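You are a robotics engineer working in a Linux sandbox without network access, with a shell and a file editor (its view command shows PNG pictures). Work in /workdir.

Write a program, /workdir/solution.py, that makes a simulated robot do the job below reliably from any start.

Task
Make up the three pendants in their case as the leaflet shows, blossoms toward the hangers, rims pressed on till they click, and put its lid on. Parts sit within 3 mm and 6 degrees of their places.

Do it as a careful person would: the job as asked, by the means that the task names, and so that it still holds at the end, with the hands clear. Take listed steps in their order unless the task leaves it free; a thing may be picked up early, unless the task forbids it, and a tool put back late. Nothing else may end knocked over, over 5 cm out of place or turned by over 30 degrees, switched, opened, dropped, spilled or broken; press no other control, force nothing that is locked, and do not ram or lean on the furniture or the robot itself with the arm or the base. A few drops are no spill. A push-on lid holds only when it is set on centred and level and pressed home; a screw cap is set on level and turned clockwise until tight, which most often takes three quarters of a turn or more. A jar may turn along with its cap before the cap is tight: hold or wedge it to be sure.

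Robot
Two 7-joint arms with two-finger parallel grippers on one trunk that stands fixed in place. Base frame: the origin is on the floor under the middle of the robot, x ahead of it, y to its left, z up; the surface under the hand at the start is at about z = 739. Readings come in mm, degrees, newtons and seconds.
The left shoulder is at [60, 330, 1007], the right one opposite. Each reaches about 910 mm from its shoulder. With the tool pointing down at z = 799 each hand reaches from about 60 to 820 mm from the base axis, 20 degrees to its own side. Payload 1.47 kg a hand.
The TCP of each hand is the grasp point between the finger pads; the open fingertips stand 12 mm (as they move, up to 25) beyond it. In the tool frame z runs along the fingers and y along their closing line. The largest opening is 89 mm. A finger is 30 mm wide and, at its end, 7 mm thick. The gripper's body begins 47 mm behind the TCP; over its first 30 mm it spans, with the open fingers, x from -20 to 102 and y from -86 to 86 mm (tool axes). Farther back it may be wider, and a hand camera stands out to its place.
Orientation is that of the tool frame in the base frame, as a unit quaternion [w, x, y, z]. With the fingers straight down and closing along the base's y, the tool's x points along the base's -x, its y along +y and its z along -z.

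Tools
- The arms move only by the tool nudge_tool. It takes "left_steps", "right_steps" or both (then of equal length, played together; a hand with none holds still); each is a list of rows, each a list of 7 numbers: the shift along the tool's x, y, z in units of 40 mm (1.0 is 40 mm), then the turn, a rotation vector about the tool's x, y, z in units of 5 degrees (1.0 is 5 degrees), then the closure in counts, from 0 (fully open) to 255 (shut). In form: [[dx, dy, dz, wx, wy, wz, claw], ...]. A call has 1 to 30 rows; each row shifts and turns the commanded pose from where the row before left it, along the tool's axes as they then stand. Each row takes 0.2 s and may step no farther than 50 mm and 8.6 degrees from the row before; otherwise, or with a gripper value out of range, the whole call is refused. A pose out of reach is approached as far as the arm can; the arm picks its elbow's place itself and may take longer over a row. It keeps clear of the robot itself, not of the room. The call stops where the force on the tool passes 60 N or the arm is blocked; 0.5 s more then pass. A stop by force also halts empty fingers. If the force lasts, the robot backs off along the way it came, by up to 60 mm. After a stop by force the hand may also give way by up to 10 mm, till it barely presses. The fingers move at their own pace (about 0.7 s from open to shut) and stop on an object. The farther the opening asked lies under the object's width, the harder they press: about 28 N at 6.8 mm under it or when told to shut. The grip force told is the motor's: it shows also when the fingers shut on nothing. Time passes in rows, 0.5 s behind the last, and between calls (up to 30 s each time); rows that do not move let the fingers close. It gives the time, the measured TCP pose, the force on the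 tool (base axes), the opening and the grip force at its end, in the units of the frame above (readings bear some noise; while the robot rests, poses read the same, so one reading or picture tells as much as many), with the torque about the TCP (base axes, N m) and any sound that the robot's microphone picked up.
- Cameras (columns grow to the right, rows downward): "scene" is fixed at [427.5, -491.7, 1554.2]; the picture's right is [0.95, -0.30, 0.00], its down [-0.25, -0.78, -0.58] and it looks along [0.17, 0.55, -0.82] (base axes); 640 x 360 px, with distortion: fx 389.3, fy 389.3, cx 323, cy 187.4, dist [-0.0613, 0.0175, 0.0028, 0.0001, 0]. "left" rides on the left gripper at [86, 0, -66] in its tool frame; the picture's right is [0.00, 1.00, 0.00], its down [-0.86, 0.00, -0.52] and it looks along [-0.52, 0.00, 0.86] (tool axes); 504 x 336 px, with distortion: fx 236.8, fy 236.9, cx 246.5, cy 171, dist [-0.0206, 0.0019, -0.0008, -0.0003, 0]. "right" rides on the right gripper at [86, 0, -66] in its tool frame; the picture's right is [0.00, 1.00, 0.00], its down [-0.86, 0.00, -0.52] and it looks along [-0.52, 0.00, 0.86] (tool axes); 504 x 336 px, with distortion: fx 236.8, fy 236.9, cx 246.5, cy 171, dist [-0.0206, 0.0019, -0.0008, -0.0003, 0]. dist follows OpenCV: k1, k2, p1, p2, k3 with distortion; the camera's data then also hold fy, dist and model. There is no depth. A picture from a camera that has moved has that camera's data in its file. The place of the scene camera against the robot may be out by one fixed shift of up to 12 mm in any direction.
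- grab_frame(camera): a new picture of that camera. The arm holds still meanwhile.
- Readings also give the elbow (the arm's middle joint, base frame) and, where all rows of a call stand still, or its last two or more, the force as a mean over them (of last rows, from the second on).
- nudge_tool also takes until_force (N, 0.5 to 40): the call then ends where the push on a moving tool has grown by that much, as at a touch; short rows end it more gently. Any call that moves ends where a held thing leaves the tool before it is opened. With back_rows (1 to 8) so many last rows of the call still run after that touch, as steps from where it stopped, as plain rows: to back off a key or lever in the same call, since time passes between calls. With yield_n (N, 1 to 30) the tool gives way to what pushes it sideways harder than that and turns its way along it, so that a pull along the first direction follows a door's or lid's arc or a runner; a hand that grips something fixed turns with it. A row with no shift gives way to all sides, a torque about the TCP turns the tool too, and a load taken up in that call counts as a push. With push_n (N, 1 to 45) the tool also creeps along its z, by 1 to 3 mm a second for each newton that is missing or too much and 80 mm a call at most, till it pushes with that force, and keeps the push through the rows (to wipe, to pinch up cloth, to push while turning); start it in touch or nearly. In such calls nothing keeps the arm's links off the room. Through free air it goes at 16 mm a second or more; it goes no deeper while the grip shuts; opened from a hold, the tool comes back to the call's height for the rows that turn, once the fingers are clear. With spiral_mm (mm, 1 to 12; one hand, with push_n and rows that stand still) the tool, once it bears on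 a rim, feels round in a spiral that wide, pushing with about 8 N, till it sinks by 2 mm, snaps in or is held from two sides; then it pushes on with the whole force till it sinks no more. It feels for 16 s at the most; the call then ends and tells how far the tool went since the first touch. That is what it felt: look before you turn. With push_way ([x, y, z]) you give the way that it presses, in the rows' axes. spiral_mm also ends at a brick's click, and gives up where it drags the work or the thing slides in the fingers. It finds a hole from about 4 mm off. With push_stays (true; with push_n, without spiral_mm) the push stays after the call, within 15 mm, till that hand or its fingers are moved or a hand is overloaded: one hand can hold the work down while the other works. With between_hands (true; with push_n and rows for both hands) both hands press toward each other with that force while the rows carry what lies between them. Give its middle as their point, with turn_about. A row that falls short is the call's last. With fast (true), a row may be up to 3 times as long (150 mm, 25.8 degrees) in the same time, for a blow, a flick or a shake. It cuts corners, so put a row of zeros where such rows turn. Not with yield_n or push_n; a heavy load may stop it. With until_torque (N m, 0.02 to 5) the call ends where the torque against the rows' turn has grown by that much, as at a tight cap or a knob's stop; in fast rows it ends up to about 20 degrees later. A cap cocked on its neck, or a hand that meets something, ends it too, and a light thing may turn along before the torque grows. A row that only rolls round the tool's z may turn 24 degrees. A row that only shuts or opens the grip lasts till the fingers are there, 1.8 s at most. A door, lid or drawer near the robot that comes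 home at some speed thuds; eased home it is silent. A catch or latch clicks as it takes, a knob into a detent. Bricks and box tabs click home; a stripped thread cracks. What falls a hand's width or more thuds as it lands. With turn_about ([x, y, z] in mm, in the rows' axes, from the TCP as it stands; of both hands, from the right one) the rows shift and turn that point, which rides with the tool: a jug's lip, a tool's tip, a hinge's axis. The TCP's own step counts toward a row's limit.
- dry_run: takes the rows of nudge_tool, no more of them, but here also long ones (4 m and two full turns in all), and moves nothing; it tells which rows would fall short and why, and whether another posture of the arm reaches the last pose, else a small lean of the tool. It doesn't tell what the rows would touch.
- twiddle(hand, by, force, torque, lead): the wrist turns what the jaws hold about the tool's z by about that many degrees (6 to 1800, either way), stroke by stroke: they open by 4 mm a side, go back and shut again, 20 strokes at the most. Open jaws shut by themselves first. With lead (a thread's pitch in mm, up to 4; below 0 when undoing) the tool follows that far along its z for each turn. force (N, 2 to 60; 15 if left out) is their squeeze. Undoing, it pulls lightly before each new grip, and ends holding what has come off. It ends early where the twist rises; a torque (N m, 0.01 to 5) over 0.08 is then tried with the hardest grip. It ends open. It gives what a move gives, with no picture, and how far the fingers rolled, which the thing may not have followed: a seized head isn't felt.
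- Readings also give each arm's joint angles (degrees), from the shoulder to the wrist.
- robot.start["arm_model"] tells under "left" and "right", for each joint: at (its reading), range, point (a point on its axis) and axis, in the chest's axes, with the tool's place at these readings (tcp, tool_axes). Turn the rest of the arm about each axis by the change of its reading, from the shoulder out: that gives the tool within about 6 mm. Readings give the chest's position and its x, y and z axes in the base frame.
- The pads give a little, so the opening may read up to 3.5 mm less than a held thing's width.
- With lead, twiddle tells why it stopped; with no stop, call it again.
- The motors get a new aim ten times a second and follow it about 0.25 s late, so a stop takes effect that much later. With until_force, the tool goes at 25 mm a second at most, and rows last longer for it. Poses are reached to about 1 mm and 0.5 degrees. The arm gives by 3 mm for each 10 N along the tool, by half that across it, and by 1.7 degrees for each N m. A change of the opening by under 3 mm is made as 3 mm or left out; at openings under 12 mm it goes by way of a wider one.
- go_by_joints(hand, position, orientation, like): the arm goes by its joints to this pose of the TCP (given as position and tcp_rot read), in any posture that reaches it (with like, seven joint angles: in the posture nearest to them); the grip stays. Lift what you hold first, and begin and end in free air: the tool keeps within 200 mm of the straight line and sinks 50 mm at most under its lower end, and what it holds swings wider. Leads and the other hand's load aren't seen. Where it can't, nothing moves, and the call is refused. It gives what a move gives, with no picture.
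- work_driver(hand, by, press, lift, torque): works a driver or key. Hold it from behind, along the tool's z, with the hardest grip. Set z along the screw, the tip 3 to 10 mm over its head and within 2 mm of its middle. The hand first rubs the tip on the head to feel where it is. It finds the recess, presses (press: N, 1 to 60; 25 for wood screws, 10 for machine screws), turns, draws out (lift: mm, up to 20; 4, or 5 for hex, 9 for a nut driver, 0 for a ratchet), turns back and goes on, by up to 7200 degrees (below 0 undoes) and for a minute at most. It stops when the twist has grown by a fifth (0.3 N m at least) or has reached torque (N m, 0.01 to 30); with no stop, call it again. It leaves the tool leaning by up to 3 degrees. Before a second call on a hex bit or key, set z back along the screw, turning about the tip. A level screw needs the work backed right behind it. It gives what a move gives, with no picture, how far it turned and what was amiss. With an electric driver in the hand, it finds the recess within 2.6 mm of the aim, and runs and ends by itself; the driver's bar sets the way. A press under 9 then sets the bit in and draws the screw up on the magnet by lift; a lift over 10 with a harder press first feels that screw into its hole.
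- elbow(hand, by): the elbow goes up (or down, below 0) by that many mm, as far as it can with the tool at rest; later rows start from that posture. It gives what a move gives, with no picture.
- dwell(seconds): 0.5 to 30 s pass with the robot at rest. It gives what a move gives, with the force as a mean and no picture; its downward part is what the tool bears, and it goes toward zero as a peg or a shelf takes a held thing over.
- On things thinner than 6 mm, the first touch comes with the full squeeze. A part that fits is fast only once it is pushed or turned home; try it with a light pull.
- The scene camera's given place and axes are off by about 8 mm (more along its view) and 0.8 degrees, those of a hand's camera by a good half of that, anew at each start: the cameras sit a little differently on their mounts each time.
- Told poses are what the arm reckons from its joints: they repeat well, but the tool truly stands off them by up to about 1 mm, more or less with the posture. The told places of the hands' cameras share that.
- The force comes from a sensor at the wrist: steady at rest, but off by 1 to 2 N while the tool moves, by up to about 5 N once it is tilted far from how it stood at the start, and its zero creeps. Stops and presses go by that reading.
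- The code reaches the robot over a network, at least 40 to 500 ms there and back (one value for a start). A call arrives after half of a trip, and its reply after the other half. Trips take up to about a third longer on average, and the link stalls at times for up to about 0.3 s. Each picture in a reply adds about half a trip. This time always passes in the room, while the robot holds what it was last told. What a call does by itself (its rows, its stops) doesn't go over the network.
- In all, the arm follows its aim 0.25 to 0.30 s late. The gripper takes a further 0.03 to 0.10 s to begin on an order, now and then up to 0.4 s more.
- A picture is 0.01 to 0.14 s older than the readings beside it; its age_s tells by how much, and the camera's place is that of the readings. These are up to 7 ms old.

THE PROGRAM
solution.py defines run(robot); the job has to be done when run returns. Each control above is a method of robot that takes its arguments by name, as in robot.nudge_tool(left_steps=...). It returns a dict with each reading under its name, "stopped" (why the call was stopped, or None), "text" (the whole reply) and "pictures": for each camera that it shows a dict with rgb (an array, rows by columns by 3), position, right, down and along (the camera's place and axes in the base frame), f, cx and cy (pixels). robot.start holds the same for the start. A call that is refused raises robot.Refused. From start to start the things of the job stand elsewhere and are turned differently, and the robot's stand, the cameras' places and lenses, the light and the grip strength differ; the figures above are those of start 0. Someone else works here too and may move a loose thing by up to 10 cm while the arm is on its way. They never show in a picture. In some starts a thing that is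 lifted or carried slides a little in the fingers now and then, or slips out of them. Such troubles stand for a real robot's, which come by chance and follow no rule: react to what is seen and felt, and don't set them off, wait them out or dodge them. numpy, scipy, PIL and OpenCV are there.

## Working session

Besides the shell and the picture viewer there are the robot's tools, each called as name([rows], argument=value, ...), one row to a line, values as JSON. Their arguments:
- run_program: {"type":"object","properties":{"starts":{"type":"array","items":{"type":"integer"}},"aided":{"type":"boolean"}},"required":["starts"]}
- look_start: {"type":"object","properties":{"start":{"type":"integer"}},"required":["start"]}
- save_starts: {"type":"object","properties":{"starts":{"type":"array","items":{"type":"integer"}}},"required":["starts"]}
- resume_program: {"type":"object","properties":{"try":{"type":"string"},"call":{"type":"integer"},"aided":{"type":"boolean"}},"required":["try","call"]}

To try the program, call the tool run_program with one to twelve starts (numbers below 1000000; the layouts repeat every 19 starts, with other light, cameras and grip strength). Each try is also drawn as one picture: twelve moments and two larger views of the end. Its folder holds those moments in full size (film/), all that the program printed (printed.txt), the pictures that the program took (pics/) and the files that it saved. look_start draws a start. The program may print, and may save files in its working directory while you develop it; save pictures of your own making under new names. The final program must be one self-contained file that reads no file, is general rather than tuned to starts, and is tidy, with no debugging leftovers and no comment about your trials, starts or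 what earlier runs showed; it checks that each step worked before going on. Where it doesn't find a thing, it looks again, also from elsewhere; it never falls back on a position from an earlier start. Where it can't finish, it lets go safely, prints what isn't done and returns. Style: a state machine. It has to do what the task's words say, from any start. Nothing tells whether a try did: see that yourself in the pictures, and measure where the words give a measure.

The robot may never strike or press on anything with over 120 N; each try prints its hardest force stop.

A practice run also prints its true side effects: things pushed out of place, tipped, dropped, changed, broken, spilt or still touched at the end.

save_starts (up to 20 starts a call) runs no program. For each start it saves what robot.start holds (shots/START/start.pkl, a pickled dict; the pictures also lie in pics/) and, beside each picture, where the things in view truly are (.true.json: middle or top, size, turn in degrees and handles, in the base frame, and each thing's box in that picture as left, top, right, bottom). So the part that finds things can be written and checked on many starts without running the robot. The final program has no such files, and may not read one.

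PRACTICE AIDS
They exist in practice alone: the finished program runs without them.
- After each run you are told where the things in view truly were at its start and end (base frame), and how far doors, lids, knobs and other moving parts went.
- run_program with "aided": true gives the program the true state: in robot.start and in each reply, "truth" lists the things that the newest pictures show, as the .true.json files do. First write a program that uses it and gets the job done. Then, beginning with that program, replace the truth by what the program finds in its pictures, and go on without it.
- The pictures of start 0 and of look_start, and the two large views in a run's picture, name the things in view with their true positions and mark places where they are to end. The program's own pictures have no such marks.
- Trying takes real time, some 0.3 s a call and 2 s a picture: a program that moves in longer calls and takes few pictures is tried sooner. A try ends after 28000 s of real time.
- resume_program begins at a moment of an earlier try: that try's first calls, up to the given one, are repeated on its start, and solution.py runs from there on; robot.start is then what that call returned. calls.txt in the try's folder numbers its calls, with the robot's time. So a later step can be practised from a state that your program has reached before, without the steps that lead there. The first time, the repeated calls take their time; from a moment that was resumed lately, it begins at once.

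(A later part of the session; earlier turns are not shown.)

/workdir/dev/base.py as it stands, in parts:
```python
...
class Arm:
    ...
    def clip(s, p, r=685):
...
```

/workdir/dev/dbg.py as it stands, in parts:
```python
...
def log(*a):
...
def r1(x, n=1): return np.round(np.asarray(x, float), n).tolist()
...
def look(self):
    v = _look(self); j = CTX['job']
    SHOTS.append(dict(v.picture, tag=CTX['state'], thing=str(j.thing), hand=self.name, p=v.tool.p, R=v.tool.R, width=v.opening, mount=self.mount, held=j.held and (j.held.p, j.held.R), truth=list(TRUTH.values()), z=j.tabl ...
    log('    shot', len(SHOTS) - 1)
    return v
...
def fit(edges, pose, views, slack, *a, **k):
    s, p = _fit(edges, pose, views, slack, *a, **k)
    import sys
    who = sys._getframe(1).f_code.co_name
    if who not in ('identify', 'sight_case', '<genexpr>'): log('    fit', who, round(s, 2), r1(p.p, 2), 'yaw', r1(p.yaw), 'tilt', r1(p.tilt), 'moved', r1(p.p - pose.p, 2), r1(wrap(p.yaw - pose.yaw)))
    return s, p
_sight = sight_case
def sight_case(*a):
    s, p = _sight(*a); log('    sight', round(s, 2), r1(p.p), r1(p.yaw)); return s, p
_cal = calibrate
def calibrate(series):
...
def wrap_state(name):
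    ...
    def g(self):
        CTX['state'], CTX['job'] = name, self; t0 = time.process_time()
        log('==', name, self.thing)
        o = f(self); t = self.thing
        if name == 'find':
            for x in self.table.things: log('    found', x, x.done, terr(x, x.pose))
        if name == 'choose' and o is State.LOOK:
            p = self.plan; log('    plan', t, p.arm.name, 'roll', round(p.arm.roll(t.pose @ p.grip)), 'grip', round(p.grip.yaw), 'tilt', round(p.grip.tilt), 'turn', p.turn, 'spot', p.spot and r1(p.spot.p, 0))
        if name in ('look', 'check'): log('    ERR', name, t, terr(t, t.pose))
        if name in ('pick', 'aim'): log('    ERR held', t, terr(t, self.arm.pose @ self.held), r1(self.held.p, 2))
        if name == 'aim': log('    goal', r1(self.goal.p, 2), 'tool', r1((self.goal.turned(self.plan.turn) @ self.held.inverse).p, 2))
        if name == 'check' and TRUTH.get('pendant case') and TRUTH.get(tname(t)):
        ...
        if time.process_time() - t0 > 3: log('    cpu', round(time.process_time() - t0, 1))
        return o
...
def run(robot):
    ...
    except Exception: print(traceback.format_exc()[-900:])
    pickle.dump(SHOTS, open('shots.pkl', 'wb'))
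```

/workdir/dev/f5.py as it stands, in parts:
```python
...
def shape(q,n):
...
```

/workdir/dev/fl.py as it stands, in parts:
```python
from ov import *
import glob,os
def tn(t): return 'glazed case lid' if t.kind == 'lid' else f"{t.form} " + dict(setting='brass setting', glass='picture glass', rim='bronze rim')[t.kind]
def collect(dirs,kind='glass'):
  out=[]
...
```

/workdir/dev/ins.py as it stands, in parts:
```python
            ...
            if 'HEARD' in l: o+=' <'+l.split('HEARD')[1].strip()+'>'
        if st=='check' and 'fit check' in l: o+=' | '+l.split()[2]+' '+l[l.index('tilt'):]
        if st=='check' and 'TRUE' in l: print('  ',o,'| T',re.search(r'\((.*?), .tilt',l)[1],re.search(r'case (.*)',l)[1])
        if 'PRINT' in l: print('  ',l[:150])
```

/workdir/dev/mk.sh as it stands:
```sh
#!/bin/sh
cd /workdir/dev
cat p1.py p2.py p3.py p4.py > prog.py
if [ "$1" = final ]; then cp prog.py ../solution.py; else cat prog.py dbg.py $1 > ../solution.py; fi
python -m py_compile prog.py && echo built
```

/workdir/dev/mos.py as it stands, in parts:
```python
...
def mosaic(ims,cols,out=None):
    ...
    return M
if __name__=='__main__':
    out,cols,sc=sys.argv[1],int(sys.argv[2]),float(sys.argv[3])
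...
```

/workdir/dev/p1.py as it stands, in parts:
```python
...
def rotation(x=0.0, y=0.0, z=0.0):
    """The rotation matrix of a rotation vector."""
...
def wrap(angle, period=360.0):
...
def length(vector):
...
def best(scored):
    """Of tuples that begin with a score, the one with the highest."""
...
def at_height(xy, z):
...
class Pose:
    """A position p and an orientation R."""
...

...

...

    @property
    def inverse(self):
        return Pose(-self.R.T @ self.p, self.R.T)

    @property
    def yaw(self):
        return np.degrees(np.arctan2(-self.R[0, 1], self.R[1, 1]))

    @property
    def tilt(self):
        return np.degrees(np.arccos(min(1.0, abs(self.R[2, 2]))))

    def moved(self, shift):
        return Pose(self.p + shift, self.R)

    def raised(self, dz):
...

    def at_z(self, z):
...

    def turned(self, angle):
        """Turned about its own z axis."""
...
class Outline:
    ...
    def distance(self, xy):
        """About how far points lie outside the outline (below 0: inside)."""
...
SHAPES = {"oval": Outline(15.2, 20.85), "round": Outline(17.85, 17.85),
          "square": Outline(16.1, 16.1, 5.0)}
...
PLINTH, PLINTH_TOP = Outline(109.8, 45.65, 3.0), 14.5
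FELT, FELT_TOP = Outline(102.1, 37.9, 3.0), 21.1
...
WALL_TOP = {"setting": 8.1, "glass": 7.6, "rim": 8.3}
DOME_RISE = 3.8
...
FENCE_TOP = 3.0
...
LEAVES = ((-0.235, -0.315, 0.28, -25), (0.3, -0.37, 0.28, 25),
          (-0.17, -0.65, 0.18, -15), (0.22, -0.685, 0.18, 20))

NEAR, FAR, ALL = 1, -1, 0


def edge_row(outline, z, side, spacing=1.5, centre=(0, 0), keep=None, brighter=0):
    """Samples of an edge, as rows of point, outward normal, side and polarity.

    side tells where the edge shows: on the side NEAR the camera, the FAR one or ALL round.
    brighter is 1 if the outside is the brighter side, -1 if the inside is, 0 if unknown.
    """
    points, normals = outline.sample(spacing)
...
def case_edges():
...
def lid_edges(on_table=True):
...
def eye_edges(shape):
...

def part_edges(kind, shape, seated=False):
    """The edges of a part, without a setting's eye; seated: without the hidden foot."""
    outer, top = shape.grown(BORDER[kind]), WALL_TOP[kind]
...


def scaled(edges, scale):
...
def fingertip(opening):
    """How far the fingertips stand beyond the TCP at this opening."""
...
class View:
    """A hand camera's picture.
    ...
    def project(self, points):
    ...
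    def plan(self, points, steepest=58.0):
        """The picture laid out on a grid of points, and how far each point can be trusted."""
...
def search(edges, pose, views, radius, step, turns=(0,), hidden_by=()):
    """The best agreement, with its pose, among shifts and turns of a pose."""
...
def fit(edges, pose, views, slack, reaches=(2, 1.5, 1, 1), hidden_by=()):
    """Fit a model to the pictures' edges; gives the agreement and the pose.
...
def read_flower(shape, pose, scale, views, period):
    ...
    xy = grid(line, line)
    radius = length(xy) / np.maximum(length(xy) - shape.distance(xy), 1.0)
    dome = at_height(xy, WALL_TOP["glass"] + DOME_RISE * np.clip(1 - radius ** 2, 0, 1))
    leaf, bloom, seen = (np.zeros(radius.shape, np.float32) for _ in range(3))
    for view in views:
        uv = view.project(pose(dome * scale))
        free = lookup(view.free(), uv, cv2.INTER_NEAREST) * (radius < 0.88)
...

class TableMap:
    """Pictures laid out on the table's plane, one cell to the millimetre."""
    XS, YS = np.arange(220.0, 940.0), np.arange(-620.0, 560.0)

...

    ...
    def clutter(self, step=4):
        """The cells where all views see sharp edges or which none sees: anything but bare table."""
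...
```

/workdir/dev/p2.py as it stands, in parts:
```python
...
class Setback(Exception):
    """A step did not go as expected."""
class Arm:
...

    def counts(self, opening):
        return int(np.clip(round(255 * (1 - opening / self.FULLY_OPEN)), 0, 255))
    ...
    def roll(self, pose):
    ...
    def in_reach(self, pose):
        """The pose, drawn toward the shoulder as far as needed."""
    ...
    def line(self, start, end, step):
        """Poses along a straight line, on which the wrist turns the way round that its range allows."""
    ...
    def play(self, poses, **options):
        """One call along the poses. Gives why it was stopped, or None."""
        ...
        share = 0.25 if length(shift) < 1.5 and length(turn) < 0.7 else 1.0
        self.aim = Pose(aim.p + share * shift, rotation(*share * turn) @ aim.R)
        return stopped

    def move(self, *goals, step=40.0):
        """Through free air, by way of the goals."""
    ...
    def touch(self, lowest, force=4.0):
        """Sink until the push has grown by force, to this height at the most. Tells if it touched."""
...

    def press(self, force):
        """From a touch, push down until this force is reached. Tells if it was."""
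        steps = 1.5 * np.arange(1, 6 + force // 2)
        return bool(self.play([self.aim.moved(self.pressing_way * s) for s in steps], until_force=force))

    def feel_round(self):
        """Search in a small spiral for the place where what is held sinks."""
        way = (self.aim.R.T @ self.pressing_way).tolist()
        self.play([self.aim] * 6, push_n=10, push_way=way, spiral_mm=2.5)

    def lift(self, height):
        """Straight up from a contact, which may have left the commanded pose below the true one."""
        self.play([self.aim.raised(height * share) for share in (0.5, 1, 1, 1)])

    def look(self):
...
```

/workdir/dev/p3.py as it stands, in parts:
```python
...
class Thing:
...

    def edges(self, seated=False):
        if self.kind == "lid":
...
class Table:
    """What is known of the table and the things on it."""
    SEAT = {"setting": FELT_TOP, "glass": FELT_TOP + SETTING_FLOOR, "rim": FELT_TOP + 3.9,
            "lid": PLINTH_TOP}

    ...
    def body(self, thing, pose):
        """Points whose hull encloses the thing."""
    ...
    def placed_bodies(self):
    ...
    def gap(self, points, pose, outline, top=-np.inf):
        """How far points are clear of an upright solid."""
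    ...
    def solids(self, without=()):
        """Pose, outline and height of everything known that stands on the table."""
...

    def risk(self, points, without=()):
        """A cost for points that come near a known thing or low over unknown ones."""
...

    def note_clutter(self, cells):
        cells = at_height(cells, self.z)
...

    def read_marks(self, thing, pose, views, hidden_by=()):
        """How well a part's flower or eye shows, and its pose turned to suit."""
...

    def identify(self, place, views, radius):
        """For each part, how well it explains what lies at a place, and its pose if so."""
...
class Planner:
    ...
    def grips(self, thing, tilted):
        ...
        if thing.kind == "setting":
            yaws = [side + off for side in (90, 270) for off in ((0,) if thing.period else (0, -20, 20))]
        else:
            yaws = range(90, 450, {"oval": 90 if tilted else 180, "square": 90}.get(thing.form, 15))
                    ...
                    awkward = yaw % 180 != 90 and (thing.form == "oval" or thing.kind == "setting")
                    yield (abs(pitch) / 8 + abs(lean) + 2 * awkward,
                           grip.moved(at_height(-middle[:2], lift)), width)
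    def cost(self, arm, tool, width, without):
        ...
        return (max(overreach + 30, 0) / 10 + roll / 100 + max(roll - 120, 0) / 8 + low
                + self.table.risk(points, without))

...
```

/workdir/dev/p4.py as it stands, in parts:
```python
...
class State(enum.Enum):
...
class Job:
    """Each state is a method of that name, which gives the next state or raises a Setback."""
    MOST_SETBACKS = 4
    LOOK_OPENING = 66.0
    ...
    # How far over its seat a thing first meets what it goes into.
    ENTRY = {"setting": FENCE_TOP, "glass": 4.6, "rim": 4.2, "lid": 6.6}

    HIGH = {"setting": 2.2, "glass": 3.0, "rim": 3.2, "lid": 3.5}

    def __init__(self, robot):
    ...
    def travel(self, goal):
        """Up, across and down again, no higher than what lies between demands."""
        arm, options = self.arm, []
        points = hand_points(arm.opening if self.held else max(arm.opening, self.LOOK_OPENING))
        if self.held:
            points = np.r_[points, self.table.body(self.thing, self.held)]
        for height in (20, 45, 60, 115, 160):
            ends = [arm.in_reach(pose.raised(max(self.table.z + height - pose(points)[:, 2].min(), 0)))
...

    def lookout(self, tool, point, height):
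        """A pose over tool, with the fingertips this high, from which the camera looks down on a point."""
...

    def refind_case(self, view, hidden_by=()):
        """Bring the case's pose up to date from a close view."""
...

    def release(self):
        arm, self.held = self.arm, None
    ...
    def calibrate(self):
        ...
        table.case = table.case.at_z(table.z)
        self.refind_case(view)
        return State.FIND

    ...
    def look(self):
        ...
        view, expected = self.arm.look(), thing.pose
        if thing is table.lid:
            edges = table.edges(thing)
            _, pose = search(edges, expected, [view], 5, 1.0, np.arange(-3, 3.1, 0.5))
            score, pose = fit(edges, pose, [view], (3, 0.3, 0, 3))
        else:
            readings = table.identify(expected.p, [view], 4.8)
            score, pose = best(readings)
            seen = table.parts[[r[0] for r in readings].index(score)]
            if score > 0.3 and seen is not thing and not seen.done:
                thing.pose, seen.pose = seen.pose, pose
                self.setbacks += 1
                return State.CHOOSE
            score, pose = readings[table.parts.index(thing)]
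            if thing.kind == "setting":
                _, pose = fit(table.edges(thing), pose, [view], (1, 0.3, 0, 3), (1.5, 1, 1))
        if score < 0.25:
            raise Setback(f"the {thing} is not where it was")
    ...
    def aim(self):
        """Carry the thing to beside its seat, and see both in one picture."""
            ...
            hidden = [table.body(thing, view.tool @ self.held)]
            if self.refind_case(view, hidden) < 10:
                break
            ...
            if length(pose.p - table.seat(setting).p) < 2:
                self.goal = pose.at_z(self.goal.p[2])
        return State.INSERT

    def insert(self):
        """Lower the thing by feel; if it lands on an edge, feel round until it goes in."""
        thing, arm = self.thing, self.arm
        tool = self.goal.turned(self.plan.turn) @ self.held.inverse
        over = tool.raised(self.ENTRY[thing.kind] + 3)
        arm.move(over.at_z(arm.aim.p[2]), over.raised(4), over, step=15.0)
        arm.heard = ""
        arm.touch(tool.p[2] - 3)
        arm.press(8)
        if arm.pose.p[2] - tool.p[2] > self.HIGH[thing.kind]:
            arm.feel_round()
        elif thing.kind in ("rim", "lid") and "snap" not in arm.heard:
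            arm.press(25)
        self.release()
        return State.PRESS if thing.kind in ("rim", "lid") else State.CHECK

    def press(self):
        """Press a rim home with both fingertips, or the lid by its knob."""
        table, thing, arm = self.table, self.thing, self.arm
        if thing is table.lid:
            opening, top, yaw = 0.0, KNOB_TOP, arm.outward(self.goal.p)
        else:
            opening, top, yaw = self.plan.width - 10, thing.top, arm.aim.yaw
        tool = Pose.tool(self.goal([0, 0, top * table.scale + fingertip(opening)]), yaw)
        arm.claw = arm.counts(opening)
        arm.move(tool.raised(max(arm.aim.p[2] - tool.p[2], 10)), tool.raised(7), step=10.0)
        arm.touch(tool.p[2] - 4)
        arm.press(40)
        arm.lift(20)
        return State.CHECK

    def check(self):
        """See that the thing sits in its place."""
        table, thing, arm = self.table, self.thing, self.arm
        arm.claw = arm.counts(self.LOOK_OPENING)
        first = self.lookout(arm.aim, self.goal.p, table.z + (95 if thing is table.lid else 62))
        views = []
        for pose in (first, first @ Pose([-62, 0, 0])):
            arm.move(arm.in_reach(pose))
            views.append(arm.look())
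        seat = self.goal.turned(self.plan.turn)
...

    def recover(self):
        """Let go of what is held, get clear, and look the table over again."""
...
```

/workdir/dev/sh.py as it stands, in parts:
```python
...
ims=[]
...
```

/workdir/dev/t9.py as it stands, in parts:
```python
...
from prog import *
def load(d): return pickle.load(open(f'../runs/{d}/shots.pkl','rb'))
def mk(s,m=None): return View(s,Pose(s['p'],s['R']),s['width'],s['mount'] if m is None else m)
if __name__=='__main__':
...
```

```bash
cd /workdir/dev && python - <<'E'
def sub(s,a,b):
    assert s.count(a)==1,(s.count(a),a)
    return s.replace(a,b)
def span(s,a,b,new):
    i=s.index(a); j=s.index(b,i); return s[:i]+new+s[j:]

s=open('p1.py').read()
s=sub(s,'''NEAR, FAR, ALL = 1, -1, 0
''','''NEAR, FAR, ALL = 1, -1, 0
''')
s=sub(s,'''          (-0.17, -0.65, 0.18, -15), (0.22, -0.685, 0.18, 20))
''','''          (-0.17, -0.65, 0.18, -15), (0.22, -0.685, 0.18, 20))
# The outline of the rose, which alone shows how the round glass is turned.
ROSE = ((-5.6, 15.1), (-6.6, 14.4), (-7.2, 12.4), (-9.7, 10.7), (-8.8, 5.6), (-7.7, 4.2),
        (-8.2, 1.2), (-7.0, -1.6), (-7.0, -2.8), (-8.5, -3.2), (-8.8, -4.0), (-5.6, -7.1),
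        (-0.7, -8.1), (-1.1, -10.4), (-5.6, -10.2), (-6.4, -11.0), (-4.8, -12.3), (-1.0, -13.4),
        (0.3, -15.7), (0.2, -13.5), (4.0, -13.4), (6.3, -11.5), (3.8, -10.9), (0.1, -12.0),
        (0.2, -9.2), (5.2, -9.0), (8.0, -7.2), (9.7, -5.1), (9.3, -4.3), (6.7, -4.1),
        (2.1, -6.0), (1.0, -5.9), (1.7, -3.7), (4.1, -2.6), (7.4, -2.4), (9.9, 1.0),
        (9.6, 2.9), (8.4, 4.2), (8.7, 6.9), (7.9, 7.9), (8.6, 11.3), (8.2, 12.3),
        (7.0, 12.9), (3.7, 12.6), (0.2, 14.7), (-2.7, 14.2))
''')
s=sub(s,'''def part_edges(kind, shape, seated=False):
    """The edges of a part, without a setting's eye; seated: without the hidden foot."""''','''def dome(shape, xy):
    """The points of a glass's top over xy, and how far out they lie (1 at its edge)."""
    out = length(xy) / np.maximum(length(xy) - shape.distance(xy), 1.0)
    return at_height(xy, WALL_TOP["glass"] + DOME_RISE * np.clip(1 - out ** 2, 0, 1)), out


def rose_edges():
    rows = []
    for a, b in zip(np.array(ROSE), np.roll(ROSE, -1, 0)):
        count = max(1, round(length(b - a)))
        points, _ = dome(SHAPES["round"], a + np.outer((np.arange(count) + 0.5) / count, b - a))
        rows += [[*point, *(b - a)[::-1] * [1, -1] / length(b - a), 0, ALL, 1] for point in points]
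    return np.array(rows)


def part_edges(kind, shape, seated=False):
    """The edges of a part, without eye or flower; seated: without the hidden foot."""''')
s=sub(s,'''    radius = length(xy) / np.maximum(length(xy) - shape.distance(xy), 1.0)
    dome = at_height(xy, WALL_TOP["glass"] + DOME_RISE * np.clip(1 - radius ** 2, 0, 1))
''','''    top, radius = dome(shape, xy)
''')
s=sub(s,"view.project(pose(dome * scale))","view.project(pose(top * scale))")
open('p1.py','w').write(s)

s=open('p2.py').read()
s=span(s,"    @property\n    def joints","    def counts","")
s=span(s,"    def press(self","    def lift(",'''    def press(self, force):
        """From a touch, push down with this force and ease off again."""
        start, depth = self.aim, 8 + 1.3 * force
        poses = [start.moved(self.pressing_way * d) for d in np.linspace(0, depth, int(depth / 2))[1:]]
        if not self.play(poses, until_force=force):
            self.aim = poses[-1]
            self.play(poses[::-6] + [start] * 2)

    def feel_round(self):
        """Search in a small spiral for the place where what is held sinks."""
        way = (self.aim.R.T @ self.pressing_way).tolist()
        self.play([self.aim] * 6, push_n=10, push_way=way, spiral_mm=2.5)

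''')
s=sub(s,'''        self.aim = Pose(aim.p + share * shift, rotation(*share * turn) @ aim.R)
''','''        self.aim = Pose(aim.p + share * shift, rotation(*share * turn) @ aim.R)
        if "left the tool" in (stopped or ""):
            raise Setback(f"something slipped out of the {self.name} hand")
''')
open('p2.py','w').write(s)

s=open('p3.py').read()
s=span(s,"    def edges(self, seated=False):","\n\nclass Table",'''    @property
    def has_heading(self):
        """Whether one can see how it is turned."""
        return str(self) != "round rim"

    def edges(self, seated=False):
        if self.kind == "lid":
            return lid_edges(not seated)
        rows = [part_edges(self.kind, SHAPES[self.form], seated)]
        if self.kind == "setting":
            rows.append(eye_edges(SHAPES[self.form]))
        elif str(self) == "round glass":
            rows.append(rose_edges())
        return np.vstack(rows)
''')
s=sub(s,'''"rim": FELT_TOP + 3.9,
            "lid": PLINTH_TOP}''','''"rim": FELT_TOP + 4.4,
            "lid": PLINTH_TOP + 0.6}''')
s=span(s,"    def risk(self","    def note_clutter",'''    def crowding(self, points, without=()):
        """A cost for points that come near a known thing."""
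        return sum(max(7 - self.gap(points, *solid).min(), 0) ** 2 / 4 for solid in self.solids(without))

    def hazard(self, points):
        """A cost for points that pass low over unknown things."""
        gaps = self.clutter.query(points[points[:, 2] < self.z + 108, :2])[0]
        return 12 * (1 - gaps.min(initial=16) / 16)

''')
s=sub(s,"+ self.table.risk(points, without))","+ self.table.crowding(points, without) + self.table.hazard(points))")
s=sub(s,'''            yaws = [side + off for side in (90, 270) for off in ((0,) if thing.period else (0, -20, 20))]
''','''            offsets = (0, -20, 20) if tilted and not thing.period else (0,)
            yaws = [side + offset for side in (90, 270) for offset in offsets]
''')
s=sub(s,'''                    yield (abs(pitch) / 8 + abs(lean) + 2 * awkward,''','''                    eye_hidden = str(thing) == "round setting" and yaw == 90 and not tilted
                    yield (abs(pitch) / 8 + abs(lean) + 2 * awkward + 30 * eye_hidden,''')
s=sub(s,"    def read_marks(self, thing, pose, views, hidden_by=()):","    def read_marks(self, thing, pose, views):")
s=sub(s,'''    def identify(self''','''    def locate(self, thing, pose, views, radius, slack, seated=False):
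        """Search for a thing near a pose and fit it; slack is as for fit."""
        edges, turn = self.edges(thing, seated), slack[3] * thing.has_heading
        step = 0.5 if thing is self.lid else 2.0
        _, pose = search(edges, pose, views, radius, 0.7, np.arange(-turn, turn + 0.1, step))
        return fit(edges, pose, views, (*slack[:3], turn), (1.5, 1, 1))

    def identify(self''')
open('p3.py','w').write(s)

s=open('p4.py').read()
s=sub(s,'''    ENTRY = {"setting": FENCE_TOP, "glass": 4.6, "rim": 4.2, "lid": 6.6}

    HIGH = {"setting": 2.2, "glass": 3.0, "rim": 3.2, "lid": 3.5}
''','''    ENTRY = {"setting": 4.0, "glass": 4.8, "rim": 4.2, "lid": 6.6}
    # How far over its seat a thing may stand in the fingers once it has gone in.
    PROUD = {"setting": 2.0, "glass": 3.2, "rim": 2.9, "lid": 3.0}
''')
s=span(s,"        for height in (20, 45","    def lookout",'''        footprint = cKDTree(np.r_[arm.aim(points), goal(points)][:, :2])
        for height in (20, 45, 60, 115, 160):
            ends = [arm.in_reach(pose.raised(max(table.z + height - pose(points)[:, 2].min(), 0)))
                    for pose in (arm.aim, goal)]
            swept = np.vstack([pose(points) for pose in arm.line(*ends, 12.0)])
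            risk = (table.crowding(swept, [self.thing] if self.held else [])
                    + table.hazard(swept[footprint.query(swept[:, :2])[0] > 20]))
            options.append((-risk - height / 40, ends))
        arm.move(*best(options)[1], goal, step=30.0 if self.held else 45.0)

''')
s=sub(s,"        arm, options = self.arm, []","        table, arm, options = self.table, self.arm, []")
s=sub(s,"points = np.r_[points, self.table.body(","points = np.r_[points, table.body(")
s=span(s,"    def refind_case","    def release",'''    def refind_case(self, views, hidden_by=()):
        """Bring the case's pose up to date from close views; tells how far it had moved."""
        table = self.table
        edges, hidden = scaled(case_edges(), table.scale), table.placed_bodies() + list(hidden_by)
        found = []
        for radius, step, turns in ((10, 1.0, np.arange(-5, 5.1)), (104, 1.6, (0,))):
            _, pose = search(edges, table.case.at_z(table.z), views, radius, step, turns, hidden_by)
            score, pose = fit(edges, pose, views, (3, 0.5, 0, 2), hidden_by=hidden)
            found.append((score - 0.05 * len(found), pose))
        score, pose = best(found)
        if score < 0.3:
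            raise Setback("the case is not where it was")
        moved, table.case = length(pose.p - table.case.p), pose
        return moved

    def refind_held(self, view):
        """Measure how the thing sits in the fingers."""
        thing, table = self.thing, self.table
        score, pose = table.locate(thing, view.tool @ self.held, [view], 2.8, (2, 0.3, 0.5, 6),
                                   seated=thing is table.lid)
        if score < 0.2:
            raise Setback(f"the {thing} does not sit right in the fingers")
        self.held = view.tool.inverse @ pose

''')
s=sub(s,"self.refind_case(view)\n","self.refind_case([view])\n")
s=sub(s,"self.refind_case(view, hidden)","self.refind_case([view], hidden)")
s=span(s,"        if thing is table.lid:\n            edges = table.edges(thing)","        if score < 0.25:",'''        if thing is table.lid:
            score, pose = table.locate(thing, expected, [view], 6.3, (3, 0.3, 0, 3))
        else:
            readings = table.identify(expected.p, [view], 4.8)
            score, pose = best(readings)
            seen = table.parts[[r[0] for r in readings].index(score)]
            if score > 0.3 and seen is not thing and not seen.done:
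                thing.pose, seen.pose = seen.pose, pose
                self.setbacks += 1
                return State.CHOOSE
            score, pose = readings[table.parts.index(thing)]
            _, pose = table.locate(thing, pose, [view], 0.7, (1, 0.3, 0, 6))
''')
s=sub(s,'''                self.goal = pose.at_z(self.goal.p[2])
''','''                self.goal = Pose(pose.at_z(self.goal.p[2]).p, (pose if thing.period else self.goal).R)
''')
s=span(s,"    def insert(self","    def recover(self",'''    def insert(self):
        """Lower the thing by feel; if it lands on an edge, feel round until it goes in."""
        thing, arm = self.thing, self.arm
        tool = self.goal.turned(self.plan.turn) @ self.held.inverse
        over, proud = tool.raised(self.ENTRY[thing.kind] + 3), tool.p[2] + self.PROUD[thing.kind]
        arm.heard = ""
        arm.move(over.at_z(arm.aim.p[2]), over.raised(4), over, step=15.0)
        arm.touch(tool.p[2] - 4)
        arm.press(8)
        if arm.pose.p[2] > proud:
            arm.feel_round()
        elif thing.kind in ("rim", "lid") and "snap" not in arm.heard:
            arm.press(25 if thing.kind == "rim" else 15)
        self.release()
        return State.PRESS if thing.kind == "rim" and "snap" not in arm.heard else State.CHECK

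    def press(self):
        """Press a rim home with both fingertips."""
        table, thing, arm = self.table, self.thing, self.arm
        opening = self.plan.width - 10
        tool = Pose.tool(self.goal([0, 0, thing.top * table.scale + fingertip(opening)]), arm.aim.yaw)
        arm.claw = arm.counts(opening)
        arm.move(tool.raised(max(arm.aim.p[2] - tool.p[2], 10)), tool.raised(7), step=10.0)
        arm.touch(tool.p[2] - 4)
        arm.press(40)
        arm.lift(20)
        return State.CHECK

    def check(self):
        """See from two sides that the thing sits in its place."""
        table, thing, arm = self.table, self.thing, self.arm
        arm.claw = arm.counts(self.LOOK_OPENING)
        middle = self.lookout(arm.aim, self.goal.p, table.z + (95 if thing is table.lid else 62))
        views = []
        for side in (-32, 32):
            arm.move(arm.in_reach(middle @ Pose([0, side, 0])))
            views.append(arm.look())
        self.refind_case(views, [] if thing is table.lid else [table.body(thing, self.goal)])
        seat = table.seat(thing).turned(self.plan.turn)
        score, pose = table.locate(thing, seat, views, 2.8, (2, 2, 3, 8), seated=True)
        thing.pose, thing.done = pose, True
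        return State.CHOOSE

''')
s=s.replace("MOST_SETBACKS = 4","MOST_SETBACKS = 6")
open('p4.py','w').write(s)

s=open('dbg.py').read()
s=sub(s,"    SHOTS.append(dict(v.picture, tag","    SHOTS.append(dict(v.picture, rgb=cv2.imencode('.png', np.asarray(v.picture['rgb']))[1], tag")
s=sub(s,"    pickle.dump(SHOTS, open('shots.pkl', 'wb'))","    for k in range(0, len(SHOTS), 80): pickle.dump(SHOTS[k:k + 80], open('shots%d.pkl' % (k // 80), 'wb'))")
s=sub(s,"    who = sys._getframe(1).f_code.co_name\n","    who = sys._getframe(1).f_code.co_name\n    if who == 'locate': who = sys._getframe(2).f_code.co_name\n")
s=sub(s,"        if name == 'aim': log('    goal'","""        if name == 'check' and t.pose:
            d = self.table.seat(t).turned(self.plan.turn).inverse @ t.pose; log('    REL', r1(d.p), r1(wrap(d.yaw)), 'tilt', r1(d.tilt))
        if name == 'aim': log('    goal'""")
s=sub(s,"hand=self.name, p=","done=[t.done for t in j.table.things], hand=self.name, p=")
open('dbg.py','w').write(s)
s=open('t9.py').read()
s=s[:s.index("if __name__")].replace("def load(d): return pickle.load(open(f'../runs/{d}/shots.pkl','rb'))","""import glob
def load(d): return sum((pickle.load(open(f,'rb')) for f in sorted(glob.glob(f'../runs/{d}/shots*.pkl'))),[])
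def rgb(s): return s['rgb'] if s['rgb'].ndim==3 else cv2.imdecode(s['rgb'],1)""").replace("View(s,Pose","View(dict(s,rgb=rgb(s)),Pose")
open('t9.py','w').write(s)
open('sh.py','w').write('''import sys
from t9 import *
from mos import mosaic
S=load(sys.argv[1]); ims=[]
for i in sys.argv[3:]:
    s=S[int(i)]; im=rgb(s)[...,::-1].copy(); cv2.putText(im,f"{i} {s['tag']} {s['thing']}",(4,330),0,0.5,(0,255,255),1); ims.append(im)
mosaic(ims,int(sys.argv[2]),'/workdir/view/a.png')
''')
s=open('ins.py').read()
s=sub(s,"o+=' | '+l.split()[2]+' '+l[l.index('tilt'):]","o+=' | '+l.split()[2]\n        if st=='check' and 'fit refind_case' in l and '|' not in o: o+=' |c'+l.split()[2]\n        if 'REL' in l: o+=l[7:]")
s=sub(s,",re.search(r'case (.*)',l)[1])",")")
open('ins.py','w').write(s)
E
./mk.sh; sed -n 1,30p t8.py; time python t8.py 2>&1 | cut -c1-230 | tail -20
```

```text
built
import json,pickle,time
from prog import *
class FakeRobot: pass
for s in range(19):
    T={}
    for c in ['scene','left','right']:
        for t in json.load(open(f'../shots/{s}/pics/000_{c}.true.json'))['things']: T[t['name']]=t
    r=FakeRobot(); r.start=pickle.load(open(f'../shots/{s}/start.pkl','rb'))
    j=Job(r); tb=j.table; c=T['pendant case']; tb.z=c['foot_top_z'][0]; tb.case=Pose.level([*c['centre'][:2],tb.z],c['yaw'])
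    for t in tb.things:
        n='glazed case lid' if t.kind == 'lid' else f"{t.form} " + dict(setting='brass setting', glass='picture glass', rim='bronze rim')[t.kind]
        if n not in T: print('missing',n); continue
        q=T[n]; t.pose=Pose.level([*(np.array(q['centre'][:2]) - (rotation(z=q['yaw']) @ [0, 6.2, 0])[:2] * (t.kind == 'setting')),tb.z],q['yaw'])
    tb.clutter=cKDTree(np.array([[0,0.]]))
    o=[];t0=time.time()
    for t in tb.things:
        if not t.pose: continue
        try:
            c,_=j.planner.direct(t,t.pose); p=j.planner.choose(t)
            o.append('%s%s %s%.0f'%(t.form[:1],t.kind[0],p.arm.name[0].upper(),min(c,99))+(' t%d'%p.grip.tilt if p.grip.tilt>1 else '')+(' F r%d'%p.arm.roll(t.pose@p.grip) if p.spot else ''))
        except Setback as e: o.append(str(e))
        t.done=True
    print(s,' | '.join(o),round(time.time()-t0,1))
0 os L1 | rs L3 | ss L1 | og R1 | rg L1 | sg L0 | or R1 | rr R0 | sr L1 | l L2 t10 0.1
1 os L6 | rs R1 | ss L99 t3 F r-89 | og L1 | rg L2 | sg R1 | or R0 | rr R0 | sr L1 | l R2 t18 0.2
2 os R2 | rs R0 | ss R99 t18 F r-17 | og R1 | rg L1 | sg R99 t18 F r-35 | or R0 | rr R0 | sr R0 | l R0 0.3
3 os R0 | rs L1 | ss R0 | og R1 | rg L1 | sg L1 | or R0 | rr R0 | sr L1 | l R1 t10 0.1
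4 os L0 | rs R35 F r-1 | ss R2 | og L3 | rg L1 | sg L1 | or R1 | rr R0 | sr L99 t18 F r33 | l R2 t10 0.2
5 os L99 t39 F r-61 | rs R0 | ss L1 | og L1 | rg R1 | sg L1 | or R99 F r-57 | rr L0 | sr L1 | l R4 t25 0.3
6 os L1 | rs L1 | ss L3 | og R1 | rg L2 | sg L1 | or R1 | rr R0 | sr L1 | l R1 t10 0.1
7 os R1 | rs R5 | ss L1 | og R20 F r70 | rg L0 | sg L1 | or R1 | rr R99 t18 F r1 | sr L0 | l L2 t18 0.3
8 os L2 | rs R99 t10 F r-21 | ss L99 t25 F r-72 | og R1 | rg R3 | sg L99 F r1 | or L1 | rr R0 | sr R0 | l R4 t32 0.3
9 os L4 | rs R4 | ss R99 F r-71 | og R4 | rg R0 | sg L1 | or R1 | rr R0 | sr L1 | l L3 t25 0.2
10 os L99 t18 F r-19 | rs L2 | ss R1 | og R4 | rg L1 | sg L1 | or R3 | rr R0 | sr L0 | l L5 t32 0.2
11 os L3 | rs R1 | ss L3 | og R1 | rg L1 | sg L1 | or R1 | rr R3 | sr L1 | l R3 t18 0.1
12 os L1 | rs L4 | ss L1 | og L1 | rg R3 | sg L1 | or R0 | rr R0 | sr L1 | l L3 t18 0.1
13 os L1 | rs L1 | ss L4 | og R2 | rg L1 | sg L1 | or R5 | rr R0 | sr R0 | l R3 t18 0.1
14 os L1 | rs L1 | ss L3 | og R4 | rg L99 t32 F r7 | sg L1 | or R1 | rr R0 | sr L1 | l L3 t25 0.3
15 os L1 | rs L1 | ss L2 | og R0 | rg L0 | sg R0 | or R1 | rr R0 | sr R0 | l L2 t18 0.1
16 os L0 | rs R3 | ss L1 | og R1 | rg R0 | sg R2 | or R1 | rr R0 | sr L0 | l R3 t18 0.1
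17 os L1 | rs L1 | ss R0 | og R4 | rg L1 | sg L3 | or R0 | rr R0 | sr L1 | l R1 t10 0.1
18 os L0 | rs L1 | ss L99 t32 F r-55 | og R99 F r42 | rg L1 | sg L1 | or L3 | rr L0 | sr L1 | l L3 t18 0.3
real	0m3.932s
user	0m3.872s
sys	0m0.122s
```

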